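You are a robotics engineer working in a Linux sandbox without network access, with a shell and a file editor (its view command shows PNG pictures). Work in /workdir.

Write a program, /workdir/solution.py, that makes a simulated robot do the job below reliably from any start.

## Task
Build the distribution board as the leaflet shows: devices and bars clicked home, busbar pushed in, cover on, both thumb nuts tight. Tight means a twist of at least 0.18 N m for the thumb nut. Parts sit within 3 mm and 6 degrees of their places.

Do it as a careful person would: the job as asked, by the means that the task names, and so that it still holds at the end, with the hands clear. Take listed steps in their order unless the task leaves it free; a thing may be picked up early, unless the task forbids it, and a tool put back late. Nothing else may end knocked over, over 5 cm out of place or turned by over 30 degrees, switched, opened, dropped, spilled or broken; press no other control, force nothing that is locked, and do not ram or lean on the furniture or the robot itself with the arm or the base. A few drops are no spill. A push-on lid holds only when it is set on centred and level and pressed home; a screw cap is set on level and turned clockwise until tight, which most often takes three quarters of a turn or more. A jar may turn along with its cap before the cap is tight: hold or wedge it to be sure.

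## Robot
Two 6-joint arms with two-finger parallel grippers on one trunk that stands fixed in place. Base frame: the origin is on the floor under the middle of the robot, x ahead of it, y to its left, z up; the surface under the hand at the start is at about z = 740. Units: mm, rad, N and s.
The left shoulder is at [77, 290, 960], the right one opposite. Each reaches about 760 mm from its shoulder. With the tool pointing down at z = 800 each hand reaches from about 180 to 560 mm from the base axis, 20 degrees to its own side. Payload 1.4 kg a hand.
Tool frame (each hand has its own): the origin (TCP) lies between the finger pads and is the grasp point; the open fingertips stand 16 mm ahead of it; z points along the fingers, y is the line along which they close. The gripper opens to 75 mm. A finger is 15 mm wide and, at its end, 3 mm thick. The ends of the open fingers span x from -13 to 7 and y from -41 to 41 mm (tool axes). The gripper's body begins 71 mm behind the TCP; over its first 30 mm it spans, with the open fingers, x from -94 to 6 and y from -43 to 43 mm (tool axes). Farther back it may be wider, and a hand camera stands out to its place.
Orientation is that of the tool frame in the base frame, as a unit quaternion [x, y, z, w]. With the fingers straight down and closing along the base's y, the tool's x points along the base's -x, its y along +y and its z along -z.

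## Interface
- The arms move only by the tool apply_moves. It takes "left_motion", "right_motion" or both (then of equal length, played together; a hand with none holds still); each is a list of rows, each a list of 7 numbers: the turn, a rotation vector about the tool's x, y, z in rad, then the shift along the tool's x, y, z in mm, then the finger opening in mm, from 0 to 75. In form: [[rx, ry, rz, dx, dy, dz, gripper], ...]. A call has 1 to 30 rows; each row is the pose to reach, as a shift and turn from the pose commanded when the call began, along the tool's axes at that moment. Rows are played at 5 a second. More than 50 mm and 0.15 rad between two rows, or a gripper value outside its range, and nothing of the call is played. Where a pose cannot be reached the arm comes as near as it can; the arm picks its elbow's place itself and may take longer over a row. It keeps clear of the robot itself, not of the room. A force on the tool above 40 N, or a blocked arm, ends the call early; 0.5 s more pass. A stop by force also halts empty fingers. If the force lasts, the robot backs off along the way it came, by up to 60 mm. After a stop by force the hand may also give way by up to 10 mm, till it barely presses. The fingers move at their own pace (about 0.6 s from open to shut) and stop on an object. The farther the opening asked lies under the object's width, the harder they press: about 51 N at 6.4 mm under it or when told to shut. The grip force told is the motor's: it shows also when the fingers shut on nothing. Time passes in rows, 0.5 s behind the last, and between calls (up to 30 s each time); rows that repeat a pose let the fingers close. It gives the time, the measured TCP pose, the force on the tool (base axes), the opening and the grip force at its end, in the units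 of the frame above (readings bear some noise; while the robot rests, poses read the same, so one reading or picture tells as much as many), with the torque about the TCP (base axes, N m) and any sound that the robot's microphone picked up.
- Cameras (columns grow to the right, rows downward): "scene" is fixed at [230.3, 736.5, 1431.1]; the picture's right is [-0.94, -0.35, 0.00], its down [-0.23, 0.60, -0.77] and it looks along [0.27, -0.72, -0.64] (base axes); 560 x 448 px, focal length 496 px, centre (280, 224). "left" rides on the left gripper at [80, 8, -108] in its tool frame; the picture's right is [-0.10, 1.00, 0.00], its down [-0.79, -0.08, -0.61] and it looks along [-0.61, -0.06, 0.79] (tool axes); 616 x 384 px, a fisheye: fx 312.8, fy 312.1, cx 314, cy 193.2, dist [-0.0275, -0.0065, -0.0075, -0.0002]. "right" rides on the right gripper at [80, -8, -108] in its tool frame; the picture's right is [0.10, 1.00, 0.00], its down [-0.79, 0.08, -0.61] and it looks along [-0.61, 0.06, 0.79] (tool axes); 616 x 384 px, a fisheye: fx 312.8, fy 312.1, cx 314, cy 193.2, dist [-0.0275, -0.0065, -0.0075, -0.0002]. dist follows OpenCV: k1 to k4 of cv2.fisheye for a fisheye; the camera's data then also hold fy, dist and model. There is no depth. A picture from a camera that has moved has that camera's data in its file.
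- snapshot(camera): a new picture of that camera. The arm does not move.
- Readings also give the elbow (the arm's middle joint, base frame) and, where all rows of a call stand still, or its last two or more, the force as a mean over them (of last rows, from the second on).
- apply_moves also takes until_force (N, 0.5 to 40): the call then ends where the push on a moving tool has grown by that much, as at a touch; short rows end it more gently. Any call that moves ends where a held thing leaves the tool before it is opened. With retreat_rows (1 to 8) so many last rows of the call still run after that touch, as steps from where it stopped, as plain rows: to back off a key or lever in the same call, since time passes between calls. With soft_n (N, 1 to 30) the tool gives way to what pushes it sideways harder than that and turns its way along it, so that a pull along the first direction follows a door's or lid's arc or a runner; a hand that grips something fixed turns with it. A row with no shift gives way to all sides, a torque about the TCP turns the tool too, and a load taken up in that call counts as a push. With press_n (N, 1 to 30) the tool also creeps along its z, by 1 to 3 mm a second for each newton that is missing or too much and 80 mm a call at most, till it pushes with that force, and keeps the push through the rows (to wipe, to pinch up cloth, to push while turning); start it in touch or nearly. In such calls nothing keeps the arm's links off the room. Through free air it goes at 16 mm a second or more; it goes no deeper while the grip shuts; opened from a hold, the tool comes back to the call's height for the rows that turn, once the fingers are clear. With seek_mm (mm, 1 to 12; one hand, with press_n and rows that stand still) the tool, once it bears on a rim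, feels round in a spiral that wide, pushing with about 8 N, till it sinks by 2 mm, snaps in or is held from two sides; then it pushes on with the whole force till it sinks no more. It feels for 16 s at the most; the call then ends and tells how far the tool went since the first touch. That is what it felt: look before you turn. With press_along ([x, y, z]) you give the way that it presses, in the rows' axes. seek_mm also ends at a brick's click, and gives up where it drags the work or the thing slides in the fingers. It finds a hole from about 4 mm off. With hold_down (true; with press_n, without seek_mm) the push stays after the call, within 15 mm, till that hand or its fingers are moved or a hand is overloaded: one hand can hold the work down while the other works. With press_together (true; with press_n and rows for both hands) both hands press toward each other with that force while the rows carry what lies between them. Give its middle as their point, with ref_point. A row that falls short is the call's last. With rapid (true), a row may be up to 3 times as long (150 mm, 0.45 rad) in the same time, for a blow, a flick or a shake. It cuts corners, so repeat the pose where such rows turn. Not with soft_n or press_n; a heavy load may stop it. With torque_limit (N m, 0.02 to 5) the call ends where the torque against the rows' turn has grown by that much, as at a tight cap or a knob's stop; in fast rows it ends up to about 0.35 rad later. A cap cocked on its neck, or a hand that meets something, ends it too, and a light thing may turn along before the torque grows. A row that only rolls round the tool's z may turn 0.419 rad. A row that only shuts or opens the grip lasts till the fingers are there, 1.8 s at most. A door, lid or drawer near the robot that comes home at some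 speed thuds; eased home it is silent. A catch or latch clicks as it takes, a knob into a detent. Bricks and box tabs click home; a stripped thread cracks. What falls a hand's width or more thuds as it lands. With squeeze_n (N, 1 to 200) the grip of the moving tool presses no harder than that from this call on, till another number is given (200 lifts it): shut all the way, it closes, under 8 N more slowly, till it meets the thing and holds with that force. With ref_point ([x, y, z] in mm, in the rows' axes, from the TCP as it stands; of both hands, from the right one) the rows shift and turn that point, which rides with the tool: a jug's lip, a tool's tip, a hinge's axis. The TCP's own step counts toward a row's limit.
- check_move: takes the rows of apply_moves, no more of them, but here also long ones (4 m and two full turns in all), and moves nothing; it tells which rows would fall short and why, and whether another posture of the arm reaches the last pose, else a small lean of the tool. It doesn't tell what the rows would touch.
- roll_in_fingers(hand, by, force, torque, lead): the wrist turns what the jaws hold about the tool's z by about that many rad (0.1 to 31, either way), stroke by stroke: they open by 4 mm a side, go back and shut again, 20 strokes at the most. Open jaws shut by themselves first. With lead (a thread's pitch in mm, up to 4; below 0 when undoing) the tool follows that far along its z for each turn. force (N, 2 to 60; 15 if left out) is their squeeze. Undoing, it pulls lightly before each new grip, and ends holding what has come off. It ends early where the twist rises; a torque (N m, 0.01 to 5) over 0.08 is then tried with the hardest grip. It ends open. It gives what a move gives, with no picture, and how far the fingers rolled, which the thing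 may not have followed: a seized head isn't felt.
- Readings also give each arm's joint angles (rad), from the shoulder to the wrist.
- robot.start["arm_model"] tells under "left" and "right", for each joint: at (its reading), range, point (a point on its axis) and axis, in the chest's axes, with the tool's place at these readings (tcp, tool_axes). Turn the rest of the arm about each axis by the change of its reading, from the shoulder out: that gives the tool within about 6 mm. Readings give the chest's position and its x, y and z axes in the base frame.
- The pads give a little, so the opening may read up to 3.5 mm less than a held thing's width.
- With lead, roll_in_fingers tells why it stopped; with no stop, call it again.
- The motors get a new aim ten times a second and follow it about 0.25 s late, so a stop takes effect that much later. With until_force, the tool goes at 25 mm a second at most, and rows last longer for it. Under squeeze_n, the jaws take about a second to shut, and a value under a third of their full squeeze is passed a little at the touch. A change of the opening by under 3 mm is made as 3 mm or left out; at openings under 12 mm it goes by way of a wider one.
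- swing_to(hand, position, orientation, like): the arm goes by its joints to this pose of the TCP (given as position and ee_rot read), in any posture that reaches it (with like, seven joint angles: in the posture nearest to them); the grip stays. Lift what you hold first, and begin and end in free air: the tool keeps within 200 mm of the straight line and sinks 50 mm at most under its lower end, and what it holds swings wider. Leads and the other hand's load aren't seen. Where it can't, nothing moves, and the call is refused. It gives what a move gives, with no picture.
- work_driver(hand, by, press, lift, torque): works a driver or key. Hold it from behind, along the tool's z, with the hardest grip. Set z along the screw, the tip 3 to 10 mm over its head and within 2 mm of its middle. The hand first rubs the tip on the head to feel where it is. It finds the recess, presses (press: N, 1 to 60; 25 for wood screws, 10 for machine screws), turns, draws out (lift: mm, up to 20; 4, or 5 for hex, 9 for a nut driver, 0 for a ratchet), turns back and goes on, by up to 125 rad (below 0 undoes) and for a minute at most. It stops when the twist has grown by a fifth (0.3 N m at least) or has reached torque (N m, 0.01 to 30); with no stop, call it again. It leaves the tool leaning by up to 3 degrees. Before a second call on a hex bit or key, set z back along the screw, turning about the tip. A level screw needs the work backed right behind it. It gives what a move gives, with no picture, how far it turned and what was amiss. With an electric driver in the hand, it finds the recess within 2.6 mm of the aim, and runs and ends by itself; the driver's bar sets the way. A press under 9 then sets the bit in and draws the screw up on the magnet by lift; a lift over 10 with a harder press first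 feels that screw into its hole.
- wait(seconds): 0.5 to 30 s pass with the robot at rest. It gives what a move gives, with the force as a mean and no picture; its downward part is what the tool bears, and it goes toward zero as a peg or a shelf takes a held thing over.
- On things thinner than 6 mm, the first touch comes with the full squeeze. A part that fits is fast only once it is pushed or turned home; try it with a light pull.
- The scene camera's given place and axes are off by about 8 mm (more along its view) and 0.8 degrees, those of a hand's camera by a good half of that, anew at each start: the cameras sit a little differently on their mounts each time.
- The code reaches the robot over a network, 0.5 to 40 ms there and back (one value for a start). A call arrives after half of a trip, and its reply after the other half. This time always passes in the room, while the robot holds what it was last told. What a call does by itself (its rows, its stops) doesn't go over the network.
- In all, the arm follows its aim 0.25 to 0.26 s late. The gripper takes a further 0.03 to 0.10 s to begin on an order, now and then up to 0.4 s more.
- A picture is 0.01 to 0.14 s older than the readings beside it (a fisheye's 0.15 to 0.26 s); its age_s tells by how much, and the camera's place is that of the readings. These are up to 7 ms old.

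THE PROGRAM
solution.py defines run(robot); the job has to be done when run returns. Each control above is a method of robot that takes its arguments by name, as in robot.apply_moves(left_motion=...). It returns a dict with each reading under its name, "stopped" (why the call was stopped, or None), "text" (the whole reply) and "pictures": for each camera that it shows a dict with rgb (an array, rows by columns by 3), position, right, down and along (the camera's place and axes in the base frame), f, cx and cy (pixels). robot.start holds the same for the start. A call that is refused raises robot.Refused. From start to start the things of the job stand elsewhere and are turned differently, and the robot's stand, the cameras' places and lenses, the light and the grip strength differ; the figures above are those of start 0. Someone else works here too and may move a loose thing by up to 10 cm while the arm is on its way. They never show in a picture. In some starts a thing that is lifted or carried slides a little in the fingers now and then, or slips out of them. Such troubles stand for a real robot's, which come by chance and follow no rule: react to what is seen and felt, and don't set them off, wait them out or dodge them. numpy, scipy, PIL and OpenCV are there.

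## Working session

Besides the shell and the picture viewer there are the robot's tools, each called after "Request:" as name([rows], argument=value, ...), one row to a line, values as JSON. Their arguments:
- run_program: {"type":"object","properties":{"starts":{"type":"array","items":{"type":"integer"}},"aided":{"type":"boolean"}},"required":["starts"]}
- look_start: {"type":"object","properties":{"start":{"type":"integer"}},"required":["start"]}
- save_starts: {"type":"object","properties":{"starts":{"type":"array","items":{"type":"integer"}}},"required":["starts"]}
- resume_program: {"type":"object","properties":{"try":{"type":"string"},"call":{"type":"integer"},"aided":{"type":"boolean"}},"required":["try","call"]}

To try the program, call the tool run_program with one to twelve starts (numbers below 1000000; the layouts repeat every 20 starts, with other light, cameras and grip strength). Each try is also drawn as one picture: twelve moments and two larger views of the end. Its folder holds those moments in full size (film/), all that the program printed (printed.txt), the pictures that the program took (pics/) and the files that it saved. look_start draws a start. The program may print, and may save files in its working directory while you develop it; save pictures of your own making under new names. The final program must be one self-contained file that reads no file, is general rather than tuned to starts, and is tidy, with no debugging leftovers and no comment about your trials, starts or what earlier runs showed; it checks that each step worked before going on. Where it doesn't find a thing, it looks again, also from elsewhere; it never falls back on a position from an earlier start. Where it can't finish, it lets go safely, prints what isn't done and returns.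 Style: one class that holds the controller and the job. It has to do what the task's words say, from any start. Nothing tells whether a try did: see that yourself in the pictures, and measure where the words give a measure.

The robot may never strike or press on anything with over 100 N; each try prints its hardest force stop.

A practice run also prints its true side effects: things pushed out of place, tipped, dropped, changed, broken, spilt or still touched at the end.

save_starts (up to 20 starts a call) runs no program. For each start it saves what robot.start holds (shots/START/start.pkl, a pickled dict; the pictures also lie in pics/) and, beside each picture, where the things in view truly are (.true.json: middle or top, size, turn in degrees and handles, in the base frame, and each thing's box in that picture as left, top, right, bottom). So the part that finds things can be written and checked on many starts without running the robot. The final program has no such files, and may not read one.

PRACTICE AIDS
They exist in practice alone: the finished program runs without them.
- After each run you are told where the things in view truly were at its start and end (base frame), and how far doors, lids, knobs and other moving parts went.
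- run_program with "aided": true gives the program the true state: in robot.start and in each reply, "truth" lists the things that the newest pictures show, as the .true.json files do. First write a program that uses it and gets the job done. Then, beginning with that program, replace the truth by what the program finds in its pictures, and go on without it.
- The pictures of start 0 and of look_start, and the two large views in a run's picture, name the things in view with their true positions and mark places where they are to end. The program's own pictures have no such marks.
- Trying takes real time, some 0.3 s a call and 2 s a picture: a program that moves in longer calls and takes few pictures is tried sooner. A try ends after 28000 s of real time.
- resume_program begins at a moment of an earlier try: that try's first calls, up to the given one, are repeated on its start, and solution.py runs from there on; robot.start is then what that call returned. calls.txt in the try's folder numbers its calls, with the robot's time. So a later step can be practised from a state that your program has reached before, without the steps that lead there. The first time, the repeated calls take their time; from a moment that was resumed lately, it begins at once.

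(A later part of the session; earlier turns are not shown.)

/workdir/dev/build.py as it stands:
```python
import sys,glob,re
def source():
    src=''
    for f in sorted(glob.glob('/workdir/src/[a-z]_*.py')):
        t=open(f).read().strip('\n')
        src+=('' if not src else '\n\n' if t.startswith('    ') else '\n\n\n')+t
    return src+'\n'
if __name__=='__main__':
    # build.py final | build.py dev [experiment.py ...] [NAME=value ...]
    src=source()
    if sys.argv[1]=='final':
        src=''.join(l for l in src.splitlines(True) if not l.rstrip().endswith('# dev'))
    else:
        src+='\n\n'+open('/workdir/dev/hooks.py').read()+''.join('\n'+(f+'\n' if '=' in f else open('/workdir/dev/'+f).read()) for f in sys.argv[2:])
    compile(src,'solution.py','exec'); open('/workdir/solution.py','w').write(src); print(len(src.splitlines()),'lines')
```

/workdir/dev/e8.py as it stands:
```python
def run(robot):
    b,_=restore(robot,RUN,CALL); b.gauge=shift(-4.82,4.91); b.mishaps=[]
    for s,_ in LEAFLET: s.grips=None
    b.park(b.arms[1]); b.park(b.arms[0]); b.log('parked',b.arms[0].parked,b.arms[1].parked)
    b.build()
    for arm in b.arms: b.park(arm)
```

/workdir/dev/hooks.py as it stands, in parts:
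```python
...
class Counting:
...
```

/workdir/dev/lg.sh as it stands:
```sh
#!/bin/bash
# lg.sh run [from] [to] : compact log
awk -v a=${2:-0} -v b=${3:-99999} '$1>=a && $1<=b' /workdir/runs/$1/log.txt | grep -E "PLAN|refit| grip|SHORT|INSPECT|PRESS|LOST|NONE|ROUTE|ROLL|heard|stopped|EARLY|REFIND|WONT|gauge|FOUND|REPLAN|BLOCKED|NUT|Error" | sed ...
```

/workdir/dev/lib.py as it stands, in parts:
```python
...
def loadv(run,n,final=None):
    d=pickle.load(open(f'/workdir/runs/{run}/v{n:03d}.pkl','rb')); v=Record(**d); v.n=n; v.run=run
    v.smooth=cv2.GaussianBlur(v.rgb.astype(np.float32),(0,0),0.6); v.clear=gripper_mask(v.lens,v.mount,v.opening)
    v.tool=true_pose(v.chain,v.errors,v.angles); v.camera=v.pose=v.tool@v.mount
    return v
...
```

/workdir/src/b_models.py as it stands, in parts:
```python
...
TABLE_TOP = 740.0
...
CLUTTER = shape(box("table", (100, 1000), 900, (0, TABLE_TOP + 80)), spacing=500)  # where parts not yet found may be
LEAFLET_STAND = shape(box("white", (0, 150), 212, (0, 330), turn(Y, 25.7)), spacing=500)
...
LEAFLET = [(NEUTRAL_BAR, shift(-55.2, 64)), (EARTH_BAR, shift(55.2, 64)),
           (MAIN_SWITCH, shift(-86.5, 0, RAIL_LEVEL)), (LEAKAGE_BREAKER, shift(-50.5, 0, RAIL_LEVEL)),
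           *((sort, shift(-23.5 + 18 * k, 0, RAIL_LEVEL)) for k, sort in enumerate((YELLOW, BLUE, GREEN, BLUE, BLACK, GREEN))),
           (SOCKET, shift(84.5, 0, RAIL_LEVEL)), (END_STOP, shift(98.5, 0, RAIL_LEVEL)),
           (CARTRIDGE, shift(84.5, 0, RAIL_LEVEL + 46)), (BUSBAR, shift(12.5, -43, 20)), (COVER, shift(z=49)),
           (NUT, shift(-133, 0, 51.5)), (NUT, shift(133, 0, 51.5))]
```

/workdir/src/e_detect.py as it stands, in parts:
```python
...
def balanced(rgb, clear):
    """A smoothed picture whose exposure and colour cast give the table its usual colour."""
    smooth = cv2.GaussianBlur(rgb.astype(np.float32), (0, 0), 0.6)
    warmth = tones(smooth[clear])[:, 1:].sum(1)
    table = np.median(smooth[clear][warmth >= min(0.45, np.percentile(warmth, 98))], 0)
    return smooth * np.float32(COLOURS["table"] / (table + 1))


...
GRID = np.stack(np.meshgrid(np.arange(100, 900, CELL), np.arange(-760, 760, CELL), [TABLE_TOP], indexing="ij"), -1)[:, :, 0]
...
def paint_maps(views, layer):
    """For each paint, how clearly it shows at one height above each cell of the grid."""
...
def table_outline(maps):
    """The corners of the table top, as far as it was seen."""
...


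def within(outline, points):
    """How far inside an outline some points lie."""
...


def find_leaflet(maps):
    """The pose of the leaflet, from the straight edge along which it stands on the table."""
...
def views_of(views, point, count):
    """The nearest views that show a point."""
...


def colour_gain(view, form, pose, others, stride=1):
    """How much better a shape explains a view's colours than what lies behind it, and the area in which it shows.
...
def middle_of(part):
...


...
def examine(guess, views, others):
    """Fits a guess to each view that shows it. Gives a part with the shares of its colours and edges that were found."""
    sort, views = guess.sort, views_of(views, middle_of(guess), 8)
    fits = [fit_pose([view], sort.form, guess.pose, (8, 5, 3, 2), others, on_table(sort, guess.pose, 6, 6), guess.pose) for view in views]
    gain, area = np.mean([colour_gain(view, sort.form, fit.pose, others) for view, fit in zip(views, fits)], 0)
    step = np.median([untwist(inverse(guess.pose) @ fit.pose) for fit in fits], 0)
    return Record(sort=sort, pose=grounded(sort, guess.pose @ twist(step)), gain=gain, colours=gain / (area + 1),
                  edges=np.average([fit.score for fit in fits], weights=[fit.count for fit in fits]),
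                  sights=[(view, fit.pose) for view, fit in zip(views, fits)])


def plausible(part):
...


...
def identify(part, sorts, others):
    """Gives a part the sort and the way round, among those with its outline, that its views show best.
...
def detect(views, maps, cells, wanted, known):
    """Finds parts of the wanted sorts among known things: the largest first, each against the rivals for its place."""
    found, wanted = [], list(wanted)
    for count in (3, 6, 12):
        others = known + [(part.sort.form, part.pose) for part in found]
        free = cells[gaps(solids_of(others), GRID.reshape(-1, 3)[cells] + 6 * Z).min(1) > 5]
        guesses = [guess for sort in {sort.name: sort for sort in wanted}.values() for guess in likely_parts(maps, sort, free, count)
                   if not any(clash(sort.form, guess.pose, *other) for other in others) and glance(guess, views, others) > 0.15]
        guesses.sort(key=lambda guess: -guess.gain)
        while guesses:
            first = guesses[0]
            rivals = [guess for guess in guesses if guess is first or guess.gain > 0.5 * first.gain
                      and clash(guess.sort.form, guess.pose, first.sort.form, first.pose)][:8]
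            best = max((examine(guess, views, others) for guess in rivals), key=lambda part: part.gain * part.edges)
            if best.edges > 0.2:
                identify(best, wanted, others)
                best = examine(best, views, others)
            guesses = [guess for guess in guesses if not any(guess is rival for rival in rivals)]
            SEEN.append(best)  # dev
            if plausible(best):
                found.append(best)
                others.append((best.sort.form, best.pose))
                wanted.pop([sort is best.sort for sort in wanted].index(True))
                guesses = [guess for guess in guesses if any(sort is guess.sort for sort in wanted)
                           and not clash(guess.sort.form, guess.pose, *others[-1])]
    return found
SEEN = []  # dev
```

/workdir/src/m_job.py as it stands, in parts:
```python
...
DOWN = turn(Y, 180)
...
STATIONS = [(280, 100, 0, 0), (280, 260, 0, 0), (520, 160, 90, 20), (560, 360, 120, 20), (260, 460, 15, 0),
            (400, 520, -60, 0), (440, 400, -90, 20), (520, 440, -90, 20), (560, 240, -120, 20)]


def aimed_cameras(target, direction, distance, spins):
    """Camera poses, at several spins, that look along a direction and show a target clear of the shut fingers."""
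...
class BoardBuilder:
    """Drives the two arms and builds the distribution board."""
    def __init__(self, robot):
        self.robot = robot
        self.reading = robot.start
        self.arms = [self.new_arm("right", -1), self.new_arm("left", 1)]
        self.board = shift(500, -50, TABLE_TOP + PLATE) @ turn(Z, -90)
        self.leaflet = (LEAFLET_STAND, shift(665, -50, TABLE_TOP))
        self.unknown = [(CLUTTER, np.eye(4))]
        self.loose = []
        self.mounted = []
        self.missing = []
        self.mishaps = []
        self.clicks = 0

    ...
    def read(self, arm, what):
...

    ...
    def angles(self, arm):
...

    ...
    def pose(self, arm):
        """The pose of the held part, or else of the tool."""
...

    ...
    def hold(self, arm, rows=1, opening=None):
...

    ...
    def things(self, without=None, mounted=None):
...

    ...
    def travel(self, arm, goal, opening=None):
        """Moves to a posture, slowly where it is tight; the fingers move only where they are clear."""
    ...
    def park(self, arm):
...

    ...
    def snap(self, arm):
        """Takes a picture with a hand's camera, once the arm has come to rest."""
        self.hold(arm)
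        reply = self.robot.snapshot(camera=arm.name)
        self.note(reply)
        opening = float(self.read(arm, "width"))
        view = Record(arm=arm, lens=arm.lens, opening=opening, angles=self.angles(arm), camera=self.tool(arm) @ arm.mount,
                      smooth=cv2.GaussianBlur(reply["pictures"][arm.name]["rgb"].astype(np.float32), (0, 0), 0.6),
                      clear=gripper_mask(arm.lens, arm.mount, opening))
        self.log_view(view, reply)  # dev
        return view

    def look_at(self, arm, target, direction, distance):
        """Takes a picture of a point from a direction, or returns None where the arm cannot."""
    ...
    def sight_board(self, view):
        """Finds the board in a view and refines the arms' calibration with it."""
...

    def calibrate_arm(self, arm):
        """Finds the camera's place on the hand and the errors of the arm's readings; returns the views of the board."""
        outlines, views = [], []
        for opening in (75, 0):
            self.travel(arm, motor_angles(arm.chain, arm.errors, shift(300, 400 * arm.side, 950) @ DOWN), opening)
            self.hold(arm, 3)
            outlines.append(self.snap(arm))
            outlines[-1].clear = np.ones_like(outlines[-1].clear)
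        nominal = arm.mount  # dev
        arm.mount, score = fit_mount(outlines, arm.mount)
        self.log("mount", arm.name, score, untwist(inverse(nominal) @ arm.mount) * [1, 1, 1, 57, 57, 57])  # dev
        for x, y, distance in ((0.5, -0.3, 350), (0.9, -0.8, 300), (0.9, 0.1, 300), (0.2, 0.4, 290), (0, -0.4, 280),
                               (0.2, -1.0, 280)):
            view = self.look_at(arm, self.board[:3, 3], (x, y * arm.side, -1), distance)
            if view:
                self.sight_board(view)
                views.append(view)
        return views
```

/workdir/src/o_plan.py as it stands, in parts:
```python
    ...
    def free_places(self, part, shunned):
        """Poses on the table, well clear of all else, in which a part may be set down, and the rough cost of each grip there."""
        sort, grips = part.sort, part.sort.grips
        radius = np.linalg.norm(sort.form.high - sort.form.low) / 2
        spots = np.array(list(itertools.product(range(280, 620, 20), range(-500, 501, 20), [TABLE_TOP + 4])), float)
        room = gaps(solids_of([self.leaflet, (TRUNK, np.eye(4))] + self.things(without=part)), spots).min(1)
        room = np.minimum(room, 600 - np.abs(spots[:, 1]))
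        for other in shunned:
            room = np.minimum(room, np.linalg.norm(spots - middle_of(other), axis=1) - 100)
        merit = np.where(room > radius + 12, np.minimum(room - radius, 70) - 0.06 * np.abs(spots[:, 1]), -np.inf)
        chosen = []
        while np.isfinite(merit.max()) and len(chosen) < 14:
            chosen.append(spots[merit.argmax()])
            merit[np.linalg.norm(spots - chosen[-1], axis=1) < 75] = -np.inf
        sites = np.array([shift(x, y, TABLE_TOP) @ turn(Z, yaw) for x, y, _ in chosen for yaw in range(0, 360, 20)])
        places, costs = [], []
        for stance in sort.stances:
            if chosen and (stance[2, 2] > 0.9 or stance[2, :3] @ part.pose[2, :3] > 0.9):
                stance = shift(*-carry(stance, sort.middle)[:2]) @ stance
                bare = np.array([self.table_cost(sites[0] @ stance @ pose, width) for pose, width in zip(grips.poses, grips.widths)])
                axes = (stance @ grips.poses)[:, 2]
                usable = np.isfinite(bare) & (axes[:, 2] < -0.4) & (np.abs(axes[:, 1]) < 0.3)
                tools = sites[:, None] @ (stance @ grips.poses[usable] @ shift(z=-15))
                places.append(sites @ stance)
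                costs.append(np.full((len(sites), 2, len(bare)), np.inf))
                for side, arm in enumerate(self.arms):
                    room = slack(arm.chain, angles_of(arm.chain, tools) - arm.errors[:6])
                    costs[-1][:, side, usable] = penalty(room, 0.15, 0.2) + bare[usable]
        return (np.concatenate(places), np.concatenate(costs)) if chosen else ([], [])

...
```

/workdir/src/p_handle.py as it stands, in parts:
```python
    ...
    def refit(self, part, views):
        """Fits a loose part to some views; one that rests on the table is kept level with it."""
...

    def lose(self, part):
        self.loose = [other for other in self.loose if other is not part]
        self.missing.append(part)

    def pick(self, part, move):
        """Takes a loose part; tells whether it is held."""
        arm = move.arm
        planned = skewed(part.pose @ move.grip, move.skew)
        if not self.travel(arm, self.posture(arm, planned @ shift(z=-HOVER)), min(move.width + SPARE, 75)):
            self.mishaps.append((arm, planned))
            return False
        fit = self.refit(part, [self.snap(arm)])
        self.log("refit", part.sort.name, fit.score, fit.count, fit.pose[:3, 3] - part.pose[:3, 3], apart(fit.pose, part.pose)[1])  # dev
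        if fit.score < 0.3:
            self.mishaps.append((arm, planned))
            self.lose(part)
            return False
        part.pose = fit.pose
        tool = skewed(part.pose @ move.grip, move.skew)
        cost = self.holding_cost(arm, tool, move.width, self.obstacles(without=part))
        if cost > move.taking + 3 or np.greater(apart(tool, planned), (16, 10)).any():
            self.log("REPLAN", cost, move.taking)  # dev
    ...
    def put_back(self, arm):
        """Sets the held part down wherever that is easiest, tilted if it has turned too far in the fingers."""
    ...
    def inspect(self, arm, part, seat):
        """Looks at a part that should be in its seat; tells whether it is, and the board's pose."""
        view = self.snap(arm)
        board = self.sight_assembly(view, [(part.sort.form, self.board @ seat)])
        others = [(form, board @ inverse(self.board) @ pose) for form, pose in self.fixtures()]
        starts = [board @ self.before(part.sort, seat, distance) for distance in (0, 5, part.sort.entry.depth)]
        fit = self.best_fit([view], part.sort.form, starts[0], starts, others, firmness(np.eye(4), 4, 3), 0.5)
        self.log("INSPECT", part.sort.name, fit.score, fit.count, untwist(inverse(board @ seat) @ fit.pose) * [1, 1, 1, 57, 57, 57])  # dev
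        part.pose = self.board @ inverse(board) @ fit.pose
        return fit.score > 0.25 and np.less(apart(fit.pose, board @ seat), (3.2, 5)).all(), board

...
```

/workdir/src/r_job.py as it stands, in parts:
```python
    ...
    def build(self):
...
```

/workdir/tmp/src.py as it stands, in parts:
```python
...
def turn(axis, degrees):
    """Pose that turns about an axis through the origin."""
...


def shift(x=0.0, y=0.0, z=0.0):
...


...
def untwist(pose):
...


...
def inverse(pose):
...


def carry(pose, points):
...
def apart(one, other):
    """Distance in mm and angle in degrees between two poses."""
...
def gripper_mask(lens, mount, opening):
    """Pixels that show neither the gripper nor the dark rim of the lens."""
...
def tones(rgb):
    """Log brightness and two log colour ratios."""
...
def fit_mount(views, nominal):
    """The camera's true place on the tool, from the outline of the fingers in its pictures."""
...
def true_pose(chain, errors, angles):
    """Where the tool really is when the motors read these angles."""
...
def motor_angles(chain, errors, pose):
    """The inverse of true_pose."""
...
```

```bash
cd /workdir && cat > src/n_find.py <<'EOF'
    # ---- finding the parts

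    def missing(self):
        """The sorts of the parts that are still needed and whose places are not known."""
        sorts = [sort for sort, _ in LEAFLET[len(self.mounted):]]
        for part in self.loose + [arm.held for arm in self.arms if arm.held]:
            sorts.remove(part.sort)
        return sorts

    def lose(self, part):
        self.loose = [other for other in self.loose if other is not part]
        self.unknown = [(CLUTTER, np.eye(4))]

    def readiest_arms(self):
        return sorted(self.arms, key=lambda arm: arm.parked)

    def survey(self, arm, variant=0):
        """Takes pictures of an arm's half of the table from all sides; each variant does so from other places."""
        views = []
        for x, y, heading, lean in STATIONS:
            tool = (shift(x, y * arm.side, TABLE_TOP + 200) @ turn(Z, heading * arm.side + (0, 35, -35)[variant])
                    @ turn(Y, lean) @ DOWN)
            if self.travel(arm, motor_angles(arm.chain, arm.errors, tool), 0):
                views.append(self.snap(arm))
        return views

    def board_views(self, arm):
        """Takes pictures of the board from several sides."""
        for x, y, distance in BOARD_LOOKS:
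            view = self.look_at(arm, self.board[:3, 3], (x, y * arm.side, -1), distance)
            if view:
                yield view

    def confirm(self, part):
        """Looks at the places where a part's mark may be, till it is clear which way round the part lies."""
        marks = [part.pose @ flip @ part.sort.mark.pose for flip in part.sort.mark.flips] if part.sort.mark else []
        for swing, mark in itertools.product((0, 50, -50), marks):
            margin = identify(part, [part.sort], self.things(without=part))
            self.log("confirm", part.sort.name, margin)  # dev
            if margin > 0.45:
                break
            direction = carry(turn(Z, swing), -mark[:3, 2]) - Z
            for arm in self.readiest_arms() if mark[2, 2] > -0.5 else ():
                view = self.look_at(arm, mark[:3, 3], direction, 220)
                if view:
                    part.sights.append((view, self.refit(part, [view]).pose))
                    break

    def search(self, views):
        """Checks the known parts that some views show, and looks for the missing ones in them."""
        for view in views:
            view.camera = true_pose(view.arm.chain, view.arm.errors, view.angles) @ view.arm.mount
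        maps = np.array([paint_maps(views, layer) for layer in range(12)])
        if self.outline is None:
            self.outline, self.leaflet = table_outline(maps), (LEAFLET_STAND, find_leaflet(maps))
        for part in self.loose:
            if len(views_of(views, middle_of(part), 3)) == 3 and not plausible(examine(part, views, self.things(without=part))):
                self.log("GONE", part.sort.name, middle_of(part))  # dev
                self.lose(part)
        cells = np.flatnonzero(maps[0, 0] < 0.8)
        cells = cells[within(self.outline, GRID.reshape(-1, 3)[cells]) > 8]
        found = detect(views, maps, cells, self.missing(), [self.leaflet] + self.things())
        self.loose += found
        if not self.missing():
            self.unknown = []
        for part in found:
            self.confirm(part)
            part.sights, part.cleared = [], False
            self.log("FOUND", part.sort.name, middle_of(part), part.pose[2, :3], part.edges, part.colours)  # dev

    def look_round(self):
        """Calibrates both arms on the board, and finds the parts."""
        views = []
        for arm in self.arms:
            self.park(arm)
        for arm in self.arms:
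            self.find_mount(arm)
            views += [view for view in self.board_views(arm) if self.sight_board(view)] + self.survey(arm)
        self.log("SURVEYED")  # dev
        self.search(views)

    def find_missing(self):
        """Looks again for a part that has just been lost, and from other places for the one that is needed now."""
        views = []
        for variant, arm in itertools.product(range(3), self.readiest_arms()):
            if self.unknown and variant == 0 or LEAFLET[len(self.mounted)][0] in self.missing():
                self.log("SEARCH", [sort.name for sort in self.missing()])  # dev
                views += self.survey(arm, variant) + list(itertools.islice(self.board_views(arm), 3))
                self.search(views)
        self.unknown = []
EOF
python - <<'EOF'
import re
p='/workdir/src/m_job.py'; s=open(p).read()
s=s.replace('''        self.missing = []
''','''        self.outline = None
''')
s=s.replace('''        opening = float(self.read(arm, "width"))
        view = Record(arm=arm, lens=arm.lens, opening=opening, angles=self.angles(arm), camera=self.tool(arm) @ arm.mount,
                      smooth=cv2.GaussianBlur(reply["pictures"][arm.name]["rgb"].astype(np.float32), (0, 0), 0.6),
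                      clear=gripper_mask(arm.lens, arm.mount, opening))
''','''        opening = float(self.read(arm, "width"))
        clear = gripper_mask(arm.lens, arm.mount, opening)
        view = Record(arm=arm, lens=arm.lens, opening=opening, angles=self.angles(arm), camera=self.tool(arm) @ arm.mount,
                      smooth=balanced(reply["pictures"][arm.name]["rgb"], clear), clear=clear)
''')
i=s.index('    def calibrate_arm')
s=s[:i]+'''    def find_mount(self, arm):
        """Finds the camera's place on the hand, from pictures of the open and the shut fingers."""
        views = []
        for opening in (75, 0):
            self.travel(arm, motor_angles(arm.chain, arm.errors, shift(300, 400 * arm.side, 950) @ DOWN), opening)
            self.hold(arm, 3)
            views.append(self.snap(arm))
            views[-1].clear = np.ones_like(views[-1].clear)
        nominal = arm.mount  # dev
        arm.mount, score = fit_mount(views, arm.mount)
        self.log("mount", arm.name, score, untwist(inverse(nominal) @ arm.mount) * [1, 1, 1, 57, 57, 57])  # dev
'''
s=s.replace('''(560, 240, -120, 20)]
''','''(560, 240, -120, 20)]
# How it looks at the board: the slopes of its line of sight toward x and y, and the distance.
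BOARD_LOOKS = [(0.5, -0.3, 350), (0.9, -0.8, 300), (0.2, 0.4, 290), (0.9, 0.1, 300), (0, -0.4, 280), (0.2, -1.0, 280)]
''')
open(p,'w').write(s)
p='/workdir/src/p_handle.py'; s=open(p).read()
s=s.replace('''    def lose(self, part):
        self.loose = [other for other in self.loose if other is not part]
        self.missing.append(part)

''','')
s=s.replace('''        fit = self.refit(part, [self.snap(arm)])
        self.log("refit", part.sort.name, fit.score, fit.count, fit.pose[:3, 3] - part.pose[:3, 3], apart(fit.pose, part.pose)[1])  # dev
        if fit.score < 0.3:''','''        view = self.snap(arm)
        fit = self.refit(part, [view])
        gain, area = colour_gain(view, part.sort.form, fit.pose, self.things(without=part), 2)
        self.log("refit", part.sort.name, fit.score, gain / (area + 1), fit.count, fit.pose[:3, 3] - part.pose[:3, 3], apart(fit.pose, part.pose)[1])  # dev
        if fit.score < 0.3 or gain < 0:''')
open(p,'w').write(s)
p='/workdir/src/o_plan.py'; s=open(p).read()
s=s.replace("room = np.minimum(room, 600 - np.abs(spots[:, 1]))","room = np.minimum(room, within(self.outline, spots) - 10)")
s=s.replace("if chosen and (stance[2, 2] > 0.9 or stance[2, :3] @ part.pose[2, :3] > 0.9):","if chosen and (stance[2, 2] > 0.9 or stance[2, :3] @ part.pose[2, :3] > 0.9 or part.pose[2, 2] < -0.9):")
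open(p,'w').write(s)
p='/workdir/src/e_detect.py'; s=open(p).read()
s=s.replace('''    sort, views = guess.sort, views_of(views, middle_of(guess), 8)
''','''    sort, views = guess.sort, views_of(views, middle_of(guess), 8) or views[:1]
''')
s=s.replace('''            SEEN.append(best)  # dev
''','''            SEEN.append(Record(**{**vars(best), "sights": [0] * len(best.sights)}))  # dev
''')
open(p,'w').write(s)
p='/workdir/src/r_job.py'; s=open(p).read()
s+='''

    def work(self):
        """Does the job, takes the hands clear, and tells what is not done."""
        try:
            self.look_round()
            self.build()
        except self.robot.Refused as refusal:
            print("The robot refused a move:", refusal)
        for arm in self.readiest_arms():
            if arm.held:
                self.put_back(arm)
            self.park(arm)
        for sort, _ in LEAFLET[len(self.mounted):]:
            print("Not done:", sort.name)
'''
open(p,'w').write(s.replace('\n\n\n    def','\n\n    def'))
open('/workdir/src/z_run.py','w').write('''def run(robot):
    robot = Counting(robot)  # dev
    BoardBuilder(robot).work()
''')
EOF
sed -i 's/|FOUND|/|FOUND|SEARCH|GONE|/' dev/lg.sh
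sed -i 's/for r in.*//' /dev/null; cat dev/e7.py dev/e8.py dev/e10.py; sed -n 76,135p dev/lib.py
```

```text
def run(robot):
    b,_=restore(robot,RUN,CALL); b.gauge=shift(-4.82,4.91)
    for s,_ in LEAFLET: s.grips=None
    for p in b.loose:
        if p.sort is END_STOP: p.pose=shift(*middle_of(p))@turn(Z,180)@shift(*-middle_of(p))@p.pose
    b.loose.append(Record(sort=NUT,pose=shift(647-4.8,-296+4.9,740),cleared=True))
    b.build()
    for arm in b.arms: b.park(arm)
def run(robot):
    b,_=restore(robot,RUN,CALL); b.gauge=shift(-4.82,4.91); b.mishaps=[]
    for s,_ in LEAFLET: s.grips=None
    b.park(b.arms[1]); b.park(b.arms[0]); b.log('parked',b.arms[0].parked,b.arms[1].parked)
    b.build()
    for arm in b.arms: b.park(arm)
def _nut(b,arm,seat):
    b.note(b.robot.snapshot(camera=arm.name)); T=[t for t in b.reading['truth'] if 'nut' in t['name']]
    t=min(T,key=lambda t:np.linalg.norm(np.array(t['centre'])-seat[:3,3]),default=None)
    global TIGHT; TIGHT=0.40 if len(b.mounted)==15 else 1.7
    return t and (t['centre'],t['yaw'],t['tilt']),[l for l in b.last.splitlines() if 'heard' in l]
BoardBuilder.probe=_nut
_note=BoardBuilder.note
def _note2(b,r):
    if 'pictures' not in r or not r['pictures']: b.last=r['text']
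    _note(b,r)
BoardBuilder.note=_note2
        for b,p in enumerate(pieces):
            c=p[1][:3,:3].T@p[1][:3,3]; r=np.c_[c-p[2],c+p[2]].ravel()
            if info[b].max()>8: print(b,p[0],' '.join(f"{a:7.1f}" if i>8 else '      ?' for a,i in zip(r,info[b])))
    return pieces
def loadv(run,n,final=None):
    d=pickle.load(open(f'/workdir/runs/{run}/v{n:03d}.pkl','rb')); v=Record(**d); v.n=n; v.run=run
    v.smooth=cv2.GaussianBlur(v.rgb.astype(np.float32),(0,0),0.6); v.clear=gripper_mask(v.lens,v.mount,v.opening)
    v.tool=true_pose(v.chain,v.errors,v.angles); v.camera=v.pose=v.tool@v.mount
    return v
def partviews(run):
    out=[]
    for l in open(f'/workdir/runs/{run}/log.txt'):
        w=l.split()
        if len(w)>2 and w[1]=='part': out.append((' '.join(w[2:-1]),int(w[-1])))
    return out
def crop(v,P,r,size=300,gain=None,items=()):
    """upright virtual pinhole crop around world point P with radius r mm"""
    c=carry(inverse(v.pose),P); d=np.linalg.norm(c); z=c/d; up=inverse(v.pose)[:3,2]; x=unit(np.cross(z,up)); y=np.cross(z,x)
    g=(np.arange(size)+.5-size/2)/size*2*r/d; D=z+g[None,:,None]*x+g[:,None,None]*y
    im=cv2.remap(v.rgb,project(v.lens,D).astype(np.float32),None,cv2.INTER_CUBIC)
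    gain=gain or min(2.5,230/np.percentile(im.max(2),98)); im=np.clip(im*gain,0,255).astype(np.uint8)
    for i,(form,pose) in enumerate(items):
        e=visible_edges(v,form,pose,list(items[:i])+list(items[i+1:]),spacing=2.5); Q=carry(pose,form.points[e.index]); Q=Q/(Q@z)[:,None]
        for a,b in zip(Q@x,Q@y): cv2.circle(im,(int((a*d/2/r*size+size/2-.5)*16),int((b*d/2/r*size+size/2-.5)*16)),12,(255,0,255) if i%2==0 else (0,255,255),-1,cv2.LINE_AA,4)
    return im
SORT={s.name:s for s,_ in LEAFLET}
def seen(run,n,name,r=70,size=400,refit=True):
    """crop of a loose part in a saved view with the fitted overlay"""
    v=loadv(run,n); sort=SORT[name]
    cands=[p for k,p in v.loose if k==name]; P=min(cands,key=lambda p:np.linalg.norm(p[:3,3]-v.tool[:3,3]))
    if refit:
        b=BoardBuilder.__new__(BoardBuilder); b.board=v.board; b.mounted=[Record(sort=SORT[k],seat=s) for k,s in v.mounted]; b.loose=[Record(sort=SORT[k],pose=p) for k,p in v.loose]
        f=b.refit([p for p in b.loose if p.pose is P][0],[v]); P=f.pose; print(n,name,'%.2f'%f.score,P[:3,3])
    return crop(v,carry(P,sort.middle),r,size,items=[(sort.form,inverse(v.camera)@P)])
def views_before(run,pat):
    last=None
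    for l in open(f'/workdir/runs/{run}/log.txt'):
        m=re.search(r'view (\d+)',l)
        if m: last=int(m[1])
        if re.search(pat,l): yield last
_SHARED={**{s.name:s for s,_ in LEAFLET},**{'seat%d'%k:s for k,(_,s) in enumerate(LEAFLET)}}
def loadcp(run,call):
    class U(pickle.Unpickler):
        def persistent_load(s,k): return _SHARED[k]
    d,extra=U(open('/workdir/runs/%s/cp%04d.pkl'%(run,call),'rb')).load()
    b=BoardBuilder.__new__(BoardBuilder); b.__dict__.update(d); b.log=lambda *a:print(*a)
    return b,Record(**extra)
def scene_of(v):
    into=inverse(v.camera); items=[]
    if v.held: items.append((SORT[v.held].form,into@v.tool@inverse(v.grip)))
    items.append((joined([(BOARD,np.eye(4))]+[(SORT[k].form,s) for k,s in v.mounted]),into@v.board))
    return items+[(SORT[k].form,into@p) for k,p in v.loose]
def full(run,n,sc=1,boxx=None,marks=True,gain=1.3):
    v=loadv(run,n); return overlay(v,scene_of(v) if marks else [],boxx,sc,gain)
def view_at(run,t):
    best=None
    for l in open(f'/workdir/runs/{run}/log.txt'):
        m=re.search(r'view (\d+)',l)
        if m and float(l.split()[0])<=t+0.01: best=int(m[1])
    return bestsed: couldn't edit /dev/null: not a regular file
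```

```bash
cd /workdir && python dev/build.py dev LIMIT=3000 && cat > /tmp/t.py <<'EOF'
exec(open('/workdir/dev/lib.py').read())
for run in ('016_start0','016_start10','016_start13'):
    out={'left':[],'right':[]}
    for f in sorted(glob.glob(f'/workdir/runs/{run}/v*.pkl')):
        v=loadv(run,int(f[-7:-4])); w=tones(v.smooth[v.clear])[:,1:].sum(1); m=w>=min(0.45,np.percentile(w,98))
        out[v.hand].append(np.r_[np.median(v.smooth[v.clear][m],0),m.mean()])
    for h in out:
        a=np.array(out[h]); t=tones(a[:,:3]); print(run,h,len(a),'tone min',t.min(0),'med',np.median(t,0),'max',t.max(0),'share',a[:,3].min())
EOF
python /tmp/t.py
```

```text
2022 lines
016_start0 left 37 tone min [4.03 0.36 0.46] med [4.51 0.45 0.55] max [4.85 0.56 0.58] share 0.16742898761835398
016_start0 right 63 tone min [4.3  0.39 0.42] med [4.86 0.5  0.57] max [5.1  0.67 0.6 ] share 0.18598919730659302
016_start10 left 44 tone min [4.19 0.42 0.47] med [4.51 0.45 0.51] max [4.71 0.46 0.53] share 0.2000998034734073
016_start10 right 106 tone min [4.15 0.46 0.51] med [4.58 0.49 0.54] max [4.85 0.5  0.55] share 0.28845628009273017
016_start13 left 82 tone min [4.31 0.4  0.47] med [4.54 0.42 0.49] max [4.9  0.45 0.51] share 0.15883396674299552
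016_start13 right 98 tone min [4.47 0.34 0.42] med [4.86 0.39 0.47] max [5.18 0.45 0.51] share 0.12954791287673928
```

Request:
run_program(starts=[200,203,207,211])

```text
start 200: the program ran to its end; ended at 583 s after 436 calls; force stops 0; side effects: none; picture: runs/031_start200/film.png
truly, at the start (base frame, mm): comb busbar middle [634.0, -9.0, 747.0], turned -99.0 degrees; board cover middle [593.0, -426.0, 751.0], turned 4.0 degrees; main switch middle [457.0, 382.0, 758.0], turned 11.0 degrees; earth leakage breaker middle [328.0, -39.0, 758.0], turned 179.0 degrees; circuit breaker middle [635.0, 300.0, 777.0], turned -114.0 degrees; circuit breaker middle [533.0, 124.0, 777.0], turned -89.0 degrees; circuit breaker middle [350.0, 192.0, 777.0], turned -97.0 degrees; circuit breaker middle [389.0, 286.0, 777.0], turned -90.0 degrees; circuit breaker middle [349.0, 122.0, 777.0], turned -84.0 degrees; circuit breaker middle [495.0, 176.0, 777.0], turned -61.0 degrees; arrester socket middle [341.0, -409.0, 749.0], turned 178.0 degrees; end stop middle [242.0, -192.0, 745.0], turned -166.0 degrees; arrester cartridge middle [332.0, -146.0, 747.0], turned -19.0 degrees; neutral bar middle [546.0, -283.0, 747.0], turned -140.0 degrees; earth bar middle [624.0, 142.0, 747.0], turned 73.0 degrees; thumb nut middle [386.0, -252.0, 746.0], turned -71.0 degrees
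truly, at the end (base frame, mm): comb busbar middle [527.0, 496.0, 747.0], turned -101.0 degrees; board cover middle [593.0, -426.0, 751.0], turned 4.0 degrees; main switch middle [457.0, 382.0, 758.0], turned 11.0 degrees; earth leakage breaker middle [328.0, -39.0, 758.0], turned 179.0 degrees; circuit breaker middle [635.0, 300.0, 777.0], turned -114.0 degrees; circuit breaker middle [533.0, 124.0, 777.0], turned -89.0 degrees; circuit breaker middle [350.0, 192.0, 777.0], turned -97.0 degrees; circuit breaker middle [389.0, 286.0, 777.0], turned -90.0 degrees; circuit breaker middle [349.0, 122.0, 777.0], turned -84.0 degrees; circuit breaker middle [521.0, -298.0, 777.0], turned -121.0 degrees; arrester socket middle [260.0, -369.0, 749.0], turned 176.0 degrees; end stop middle [242.0, -192.0, 745.0], turned -166.0 degrees; arrester cartridge middle [332.0, -146.0, 747.0], turned -19.0 degrees; neutral bar middle [559.0, -25.0, 759.0], turned 90.0 degrees; earth bar middle [285.0, 58.0, 747.0], turned 0.0 degrees; thumb nut middle [386.0, -252.0, 746.0], turned -71.0 degrees
Not done: earth bar
Not done: main switch
Not done: earth leakage breaker
Not done: yellow breaker
Not done: blue breaker
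Not done: green breaker
Not done: blue breaker
Not done: black breaker
Not done: green breaker
Not done: arrester socket
Not done: end stop
Not done: arrester cartridge
Not done: busbar
Not done: cover
Not done: thumb nut
Not done: thumb nut

start 203: the program ran to its end; ended at 1696 s after 1308 calls; force stops 0; side effects: none; picture: runs/031_start203/film.png
truly, at the start (base frame, mm): comb busbar middle [643.0, -132.0, 747.0], turned -90.0 degrees; board cover middle [622.0, -460.0, 751.0], turned 173.0 degrees; main switch middle [341.0, 158.0, 758.0], turned -116.0 degrees; earth leakage breaker middle [460.0, 121.0, 758.0], turned 157.0 degrees; circuit breaker middle [553.0, 290.0, 777.0], turned -70.0 degrees; circuit breaker middle [638.0, 31.0, 777.0], turned -95.0 degrees; circuit breaker middle [487.0, 188.0, 777.0], turned -85.0 degrees; circuit breaker middle [420.0, 325.0, 777.0], turned -81.0 degrees; circuit breaker middle [408.0, 251.0, 777.0], turned -117.0 degrees; circuit breaker middle [596.0, 200.0, 777.0], turned -94.0 degrees; arrester socket middle [310.0, -96.0, 749.0], turned 161.0 degrees; end stop middle [598.0, -286.0, 745.0], turned -133.0 degrees; arrester cartridge middle [339.0, -305.0, 747.0], turned 86.0 degrees; neutral bar middle [488.0, -293.0, 747.0], turned -174.0 degrees; thumb nut middle [359.0, -226.0, 746.0], turned -79.0 degrees; thumb nut middle [355.0, -382.0, 746.0], turned -132.0 degrees
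truly, at the end (base frame, mm): comb busbar middle [448.0, -92.0, 776.0], turned -90.0 degrees; board cover middle [495.0, -81.0, 809.0], turned -90.0 degrees; main switch middle [495.0, 6.0, 788.0], turned -90.0 degrees; earth leakage breaker middle [495.0, -30.0, 788.0], turned -90.0 degrees; circuit breaker middle [495.0, -57.0, 788.0], turned -90.0 degrees; circuit breaker middle [495.0, -111.0, 788.0], turned -90.0 degrees; circuit breaker middle [495.0, -93.0, 788.0], turned -90.0 degrees; circuit breaker middle [495.0, -75.0, 788.0], turned -90.0 degrees; circuit breaker middle [495.0, -129.0, 788.0], turned -90.0 degrees; circuit breaker middle [495.0, -147.0, 788.0], turned -91.0 degrees; arrester socket middle [495.0, -165.0, 782.0], turned -90.0 degrees; arrester cartridge middle [495.0, -165.0, 813.0], turned -91.0 degrees; thumb nut middle [495.0, -212.0, 807.0], turned -173.0 degrees; thumb nut middle [495.0, 52.0, 807.0], turned -87.0 degrees

start 207: the program ran to its end; ended at 1622 s after 1297 calls; force stops 0; side effects: none; picture: runs/031_start207/film.png
truly, at the start (base frame, mm): comb busbar middle [635.0, 103.0, 747.0], turned 99.0 degrees; board cover middle [632.0, -332.0, 751.0], turned 34.0 degrees; main switch middle [334.0, 1.0, 758.0], turned 176.0 degrees; earth leakage breaker middle [444.0, 489.0, 758.0], turned -161.0 degrees; circuit breaker middle [580.0, 406.0, 777.0], turned -108.0 degrees; circuit breaker middle [466.0, 236.0, 777.0], turned -87.0 degrees; circuit breaker middle [570.0, 256.0, 777.0], turned -65.0 degrees; circuit breaker middle [352.0, 306.0, 777.0], turned -68.0 degrees; circuit breaker middle [335.0, 242.0, 777.0], turned -94.0 degrees; circuit breaker middle [442.0, 324.0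, 777.0], turned -127.0 degrees; arrester socket middle [336.0, -170.0, 749.0], turned 120.0 degrees; end stop middle [329.0, -89.0, 745.0], turned 21.0 degrees; arrester cartridge middle [338.0, -281.0, 747.0], turned 64.0 degrees; neutral bar middle [649.0, -145.0, 747.0], turned -29.0 degrees; earth bar middle [328.0, 111.0, 747.0], turned 14.0 degrees; thumb nut middle [498.0, -158.0, 746.0], turned -129.0 degrees
truly, at the end (base frame, mm): comb busbar middle [447.0, 5.0, 776.0], turned -90.0 degrees; board cover middle [495.0, 19.0, 809.0], turned -90.0 degrees; main switch middle [495.0, 106.0, 788.0], turned -90.0 degrees; earth leakage breaker middle [495.0, 70.0, 788.0], turned -91.0 degrees; circuit breaker middle [495.0, 43.0, 788.0], turned -90.0 degrees; circuit breaker middle [495.0, 25.0, 788.0], turned -90.0 degrees; circuit breaker middle [495.0, 7.0, 788.0], turned -90.0 degrees; circuit breaker middle [495.0, -11.0, 788.0], turned -90.0 degrees; circuit breaker middle [495.0, -29.0, 788.0], turned -90.0 degrees; circuit breaker middle [495.0, -47.0, 788.0], turned -90.0 degrees; arrester socket middle [495.0, -65.0, 782.0], turned -90.0 degrees; end stop middle [495.0, -79.0, 768.0], turned -90.0 degrees; arrester cartridge middle [495.0, -65.0, 814.0], turned -90.0 degrees; thumb nut middle [495.0, 152.0, 807.0], turned -14.0 degrees; thumb nut middle [639.0, -19.0, 746.0], turned -26.0 degrees
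Not done: thumb nut

start 211: the program ran to its end; ended at 606 s after 499 calls; force stops 0; side effects: none; picture: runs/031_start211/film.png
truly, at the start (base frame, mm): comb busbar middle [661.0, -84.0, 747.0], turned 91.0 degrees; board cover middle [656.0, -487.0, 751.0], turned 0.0 degrees; main switch middle [533.0, 364.0, 758.0], turned 118.0 degrees; earth leakage breaker middle [709.0, 340.0, 758.0], turned -179.0 degrees; circuit breaker middle [627.0, 269.0, 777.0], turned -92.0 degrees; circuit breaker middle [604.0, 161.0, 777.0], turned -82.0 degrees; circuit breaker middle [480.0, 153.0, 777.0], turned -99.0 degrees; circuit breaker middle [369.0, 209.0, 777.0], turned -91.0 degrees; circuit breaker middle [473.0, 219.0, 777.0], turned -93.0 degrees; circuit breaker middle [529.0, 278.0, 777.0], turned -104.0 degrees; arrester socket middle [418.0, -82.0, 749.0], turned -168.0 degrees; end stop middle [385.0, 62.0, 745.0], turned 62.0 degrees; arrester cartridge middle [456.0, -323.0, 747.0], turned 5.0 degrees; neutral bar middle [629.0, -267.0, 747.0], turned -156.0 degrees; earth bar middle [292.0, 120.0, 747.0], turned -91.0 degrees; thumb nut middle [347.0, -200.0, 746.0], turned 179.0 degrees
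truly, at the end (base frame, mm): comb busbar middle [295.0, -97.0, 747.0], turned -179.0 degrees; board cover middle [656.0, -487.0, 751.0], turned 0.0 degrees; main switch middle [533.0, 364.0, 758.0], turned 118.0 degrees; earth leakage breaker middle [709.0, 340.0, 758.0], turned -179.0 degrees; circuit breaker middle [627.0, 269.0, 777.0], turned -92.0 degrees; circuit breaker middle [604.0, 161.0, 777.0], turned -82.0 degrees; circuit breaker middle [480.0, 153.0, 777.0], turned -99.0 degrees; circuit breaker middle [369.0, 209.0, 777.0], turned -91.0 degrees; circuit breaker middle [473.0, 219.0, 777.0], turned -93.0 degrees; circuit breaker middle [529.0, 278.0, 777.0], turned -104.0 degrees; arrester socket middle [418.0, -82.0, 749.0], turned -168.0 degrees; end stop middle [385.0, 62.0, 745.0], turned 62.0 degrees; arrester cartridge middle [456.0, -323.0, 747.0], turned 5.0 degrees; neutral bar middle [609.0, -25.0, 759.0], turned 90.0 degrees; earth bar middle [332.0, 488.0, 747.0], turned -3.0 degrees; thumb nut middle [347.0, -200.0, 746.0], turned 179.0 degrees
Not done: earth bar
Not done: main switch
Not done: earth leakage breaker
Not done: yellow breaker
Not done: blue breaker
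Not done: green breaker
Not done: blue breaker
Not done: black breaker
Not done: green breaker
Not done: arrester socket
Not done: end stop
Not done: arrester cartridge
Not done: busbar
Not done: cover
Not done: thumb nut
Not done: thumb nut
```

```bash
cd /workdir && bash dev/lg.sh 031_start200 | grep -v FOUND | cut -c1-150
```

```text
158.8 EARLY busbar
158.8 PLAN busbar left 14.01 w 16 lean 45 45 skew 12 at [631. -6. 747.] [523.94 499.31 740.]
170.3 refit busbar 0.67 0.80 198.50 [1.51 1.88 0.29] 0.55
181.9 grip 0.75 150 [3.18 -0.02 -1.24 0.36 0.28 0.09]
187.7 PLAN neutral bar right 26.14 w 56 lean 5 5 skew 0 at [544. -281. 747.] [326.91 -228.23 747.]
203.3 refit neutral bar 0.62 0.59 149.50 [0.99 -1.35 0.99] 0.19
213.3 grip 0.65 117.50 [1.38 -0.01 -0.63 -0.05 -0.31 0.09]
218.8 PLAN neutral bar left 18.82 w 56 lean 50 40 skew 0 at [318. -222. 747.] [280. 460. 740.]
230.2 refit neutral bar 0.48 0.10 163 [-0.35 0.97 1.58] 0.10
245.5 grip 0.79 86 [1.15 -0.02 -1.08 -0.13 1.06 0.23]
250.9 PLAN neutral bar left 3.24 w 56 lean 35 35 skew 0 at [278. 462. 751.] seat
259.9 refit neutral bar 0.58 0.44 150.50 [0.14 -0.29 -0.65] 0.26
271.3 grip 0.55 118 [0.55 0.03 0.88 -0.01 -0.03 0.03]
278.0 SHORT -0.46
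281.2 #204 l 2 err [80.1 -51. 105.9] F [0. 0.2 -0.2] stopped in row 2 (left hand): the arm was blocked (hand on something outside)
281.9 SHORT 0.02 False
285.7 INSPECT neutral bar 0.54 118.50 [-0.36 -1.6 0.73 -0.22 -0.34 0.05]
285.7 PRESS 1.28 ('right', array([0.25, 0.07, -0.97]))
301.5 #221 r 2 err [68.6 30.9 91.4] F [-1.4 -0.5 21.5] heard: snap
304.1 PLAN green br right 8.73 w 17.60 lean 45 45 skew 0 at [490. 180. 778.] [520. -300. 740.]
311.3 refit green br 0.62 0.35 114.50 [2.87 0. -0.45] 0.74
322.2 grip 0.47 66 [-1.46 -0.07 -0.16 -0.11 0.77 0.01]
327.8 PLAN earth bar left 26.37 w 56 lean 25 25 skew 0 at [620. 146. 747.] [280. 70.75 747.]
335.0 refit earth bar 0.69 0.32 79 [1.1 0.5 -0.92] 0.10
348.6 grip 0.69 73 [1.52 -0.01 -2.22 0.15 -1.47 -0.13]
353.4 PLAN earth bar right 17.68 w 56 lean 50 40 skew 0 at [276. 63. 747.] [320. -220. 740.]
362.9 refit earth bar 0.54 0.21 153.50 [-1.93 1.6 -1.87] 2.58
362.9 REPLAN inf 6.22
362.9 PLAN earth bar left 25.38 w 56 lean 0.03 0 skew 0 at [274. 65. 745.] [280. 70.75 747.]
372.5 refit earth bar 0.70 0.39 133 [1.38 1.46 1.19] 2.54
380.6 grip 0.69 106 [0.18 0.07 0.32 -0.08 0.01 -0.09]
385.6 PLAN earth bar right 17.68 w 56 lean 50 40 skew 0 at [279. 59. 747.] [320. -220. 740.]
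395.0 refit earth bar 0.54 0.20 135 [-0.87 -0.14 -1.68] 1.58
395.0 REPLAN inf 6.22
395.0 PLAN earth bar left 25.34 w 56 lean 0.03 0 skew 0 at [278. 59. 745.] [280. 70.75 747.]
404.2 refit earth bar 0.70 0.42 133 [1.81 2.23 0.92] 1.49
412.3 grip 0.70 104 [0.45 0.03 -0.49 -0.06 0.61 0.01]
417.8 PLAN earth bar right 17.68 w 56 lean 50 40 skew 0 at [279. 61. 747.] [320. -220. 740.]
427.1 refit earth bar 0.53 0.20 126.50 [-0.2 -2.5 -1.84] 1.67
427.1 REPLAN inf 6.22
427.1 PLAN earth bar left 25.37 w 56 lean 0.02 0 skew 0 at [279. 58. 745.] [280. 70.75 747.]
436.3 refit earth bar 0.68 0.42 135 [1.45 2.08 1.26] 1.55
445.1 grip 0.70 105 [0.78 0.06 -0.61 -0.03 0.13 -0.12]
450.6 PLAN earth bar right 17.68 w 56 lean 50 40 skew 0 at [278. 59. 747.] [320. -220. 740.]
460.0 refit earth bar 0.53 0.20 130.50 [-1.01 -0.67 -1.79] 1.75
460.0 REPLAN inf 6.22
460.0 PLAN earth bar left 25.36 w 56 lean 0.03 0 skew 0 at [277. 58. 745.] [280. 70.75 747.]
469.4 refit earth bar 0.68 0.44 133 [1.69 2.44 1.04] 2.02
476.9 grip 0.69 103 [0.87 0.03 -0.23 -0.14 0.38 0.08]
482.4 PLAN earth bar right 17.68 w 56 lean 50 40 skew 0 at [280. 60. 747.] [320. -220. 740.]
491.8 refit earth bar 0.54 0.20 123 [-0.85 -1.47 -1.89] 1.76
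491.8 REPLAN inf 6.22
491.8 PLAN earth bar left 25.39 w 56 lean 0.04 0 skew 0 at [278. 58. 745.] [280. 70.75 747.]
501.1 refit earth bar 0.71 0.44 134 [1.46 2.41 1.25] 1.83
509.4 grip 0.72 105 [0.66 0.05 -0.23 0. 0.57 -0.13]
514.9 PLAN earth bar right 17.68 w 56 lean 50 40 skew 0 at [279. 60. 747.] [320. -220. 740.]
524.4 refit earth bar 0.53 0.21 127 [-0.6 -0.43 -1.79] 1.50
524.4 REPLAN inf 6.22
524.4 PLAN earth bar left 25.36 w 56 lean 0.03 0 skew 0 at [278. 60. 745.] [280. 70.75 747.]
533.9 refit earth bar 0.69 0.42 133 [1.1 1.89 1.14] 1.42
542.9 grip 0.69 102 [0.71 0.05 -0.74 -0.09 0.69 -0.]
547.7 PLAN earth bar right 17.68 w 56 lean 50 40 skew 0 at [280. 59. 747.] [320. -220. 740.]
557.2 refit earth bar 0.53 0.21 118 [-1.35 -0.87 -1.72] 1.85
557.2 REPLAN inf 6.22
557.2 PLAN earth bar left 25.34 w 56 lean 0.03 0 skew 0 at [279. 58. 745.] [280. 70.75 747.]
566.5 refit earth bar 0.73 0.45 134 [1.66 2.16 1.19] 1.80
575.4 grip 0.70 103 [1.3 0.03 -0.75 0. 0.49 -0.08]
```

```bash
cd /workdir && bash dev/lg.sh 031_start211 | grep -v FOUND | cut -c1-150
```

```text
149.0 EARLY cover
149.0 NONE cover
149.0 EARLY busbar
149.0 PLAN busbar right 15.25 w 16 lean 45 45 skew 0 at [666. -91. 747.] [300. -104. 740.]
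163.3 refit busbar 0.66 0.50 266.50 [0.43 -0.62 1.19] 0.25
174.1 grip 0.63 288.50 [0.32 -0.03 -0.36 -0.17 0.21 -0.1]
180.0 PLAN neutral bar right 29.09 w 21.50 lean 25 25 skew 0 at [631. -275. 747.] [403.68 -450.1 747.]
193.5 refit neutral bar 0.66 0.10 103 [1.07 -0.09 -0.09] 0.50
202.9 grip 0.51 66.50 [-0.05 -0.09 0.93 -0.26 -0.66 -0.09]
207.8 PLAN neutral bar right 19.23 w 56 lean 50 40 skew 0 at [396. -438. 747.] [320. -400. 740.]
213.0 refit neutral bar 0.50 0.20 163 [1.1 0.79 -0.3] 0.23
226.2 grip 0.65 129.50 [3.07 -0.02 -3.6 0.05 -0.95 -0.08]
231.7 PLAN neutral bar right 3.63 w 56 lean 40 40 skew 0 at [320. -398. 751.] seat
239.9 refit neutral bar 0.63 0.38 148.50 [-0.06 -1.06 0.26] 0.38
251.6 grip 0.65 94 [1.67 -0.02 -1.38 0.12 -8.72 -0.12]
262.6 SHORT 0.58
264.9 #197 r 2 err [86.7 42.5 104.5] F [0.2 -0.9 2.8] stopped in row 2 (right hand): the arm was blocked
265.6 SHORT -0.71 False
269.5 INSPECT neutral bar 0.65 80.50 [-0.3 -0.74 0.06 0.45 -0.1 0.02]
269.5 PRESS 2.25 ('right', array([0.3 , 0.17, -0.94]))
282.1 #213 r 2 err [84.5 32.6 113.2] F [0. 0.7 0.6] heard: snap | stopped in row 2 (right hand): the arm was blocked (hand on something outside)
283.9 PLAN earth bar left 26.01 w 56 lean 5 5 skew 0 at [295. 120. 747.] [409.31 474.62 747.]
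293.5 refit earth bar 0.61 0.58 133 [-0.57 -3.33 -0.88] 0.44
305.7 grip 0.59 118 [0.59 0.08 -1.26 0.05 -0.96 -0.1]
311.1 PLAN earth bar left 18.64 w 56 lean 50 40 skew 0 at [400. 479. 747.] [300. 120. 740.]
315.4 refit earth bar 0.44 0 171.50 [-10.43 5.99 -1.01] 0.37
315.4 REPLAN inf 6.21
315.4 PLAN earth bar left 26.13 w 56 lean 0.05 0 skew 0 at [390. 485. 746.] [409.31 474.62 747.]
319.4 refit earth bar 0.63 0.44 149.50 [10.38 -5.64 -0.18] 0.55
327.9 grip 0.62 119 [1.26 0.06 -0.62 0.07 -0.02 -0.16]
334.9 PLAN earth bar left 18.64 w 56 lean 50 40 skew 0 at [397. 479. 747.] [300. 120. 740.]
338.8 refit earth bar 0.44 0 171 [-10.8 5.91 -1.1] 0.43
338.8 REPLAN inf 6.21
338.8 PLAN earth bar left 26.14 w 56 lean 0.06 0 skew 0 at [386. 485. 746.] [409.31 474.62 747.]
342.9 refit earth bar 0.63 0.44 150.50 [10.41 -6.45 0.17] 0.08
350.7 grip 0.61 119 [1.07 0.08 -1.38 -0.08 -0.35 0.05]
355.4 PLAN earth bar left 18.64 w 56 lean 50 40 skew 0 at [399. 478. 747.] [300. 120. 740.]
359.4 refit earth bar 0.39 0.01 171 [-9.87 5.18 -1.43] 0.35
359.4 REPLAN inf 6.21
359.4 PLAN earth bar left 26.20 w 56 lean 0.02 0 skew 0 at [389. 483. 746.] [409.31 474.62 747.]
363.3 refit earth bar 0.63 0.45 150.50 [8.54 -6.24 0.5] 0.69
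370.6 grip 0.62 117.50 [2.15 0.04 -1.08 -0.02 -0.74 0.02]
376.2 PLAN earth bar left 18.64 w 56 lean 50 40 skew 0 at [397. 477. 747.] [300. 120. 740.]
380.0 refit earth bar 0.43 0 173.50 [-11.54 5.59 -1.] 1.13
380.0 REPLAN inf 6.21
380.0 PLAN earth bar left 26.13 w 56 lean 0.06 0 skew 0 at [386. 483. 746.] [409.31 474.62 747.]
383.9 refit earth bar 0.60 0.44 150.50 [10.76 -6.36 -0.14] 0.90
393.1 grip 0.61 119.50 [0.15 0.1 -0.99 -0.05 -0.45 -0.]
398.0 PLAN earth bar left 18.64 w 56 lean 50 40 skew 0 at [399. 477. 747.] [300. 120. 740.]
401.8 refit earth bar 0.42 0 174 [-10.42 6.69 -1.1] 0.20
401.8 REPLAN inf 6.21
401.8 PLAN earth bar left 26.15 w 56 lean 0.04 0 skew 0 at [388. 483. 746.] [409.31 474.62 747.]
405.7 refit earth bar 0.64 0.45 148.50 [9.81 -6.21 0.03] 0.18
415.1 grip 0.64 115 [0.63 0.02 -0.71 -0.02 -0.49 0.01]
420.4 PLAN earth bar left 18.64 w 56 lean 50 40 skew 0 at [398. 478. 747.] [300. 120. 740.]
424.3 refit earth bar 0.37 -0 170 [-16.6 -0.66 -0.66] 1.20
424.3 SEARCH ['earth bar']
462.6 PLAN earth bar left 23.64 w 56 lean 50 40 skew 0 at [396. 480. 747.] [300. 120. 740.]
473.2 refit earth bar 0.43 -0 171 [-9.57 4.28 -0.83] 0.36
473.2 SEARCH ['earth bar']
511.8 PLAN earth bar left 26.02 w 56 lean 5 5 skew 0 at [396. 479. 747.] [320. 490.75 747.]
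521.4 refit earth bar 0.62 0.55 131 [0.54 -1.49 -0.83] 0.17
534.7 grip 0.59 117.50 [-0.31 0.04 -1.09 -0.07 0.61 -0.09]
540.1 PLAN earth bar left 18.65 w 56 lean 50 40 skew 0 at [320. 482. 747.] [300. 120. 740.]
544.4 refit earth bar 0.39 0.05 171 [-4.79 -11.48 1.11] 6.04
550.4 LOST earth bar 0.0 56
553.8 SEARCH ['earth bar']
592.2 PLAN earth bar left 23.65 w 56 lean 50 40 skew 0 at [334. 487. 747.] [300. 120. 740.]
602.4 refit earth bar 0.40 0.16 169.50 [1.05 0.63 -2.] 1.84
602.4 REPLAN inf 11.22
```

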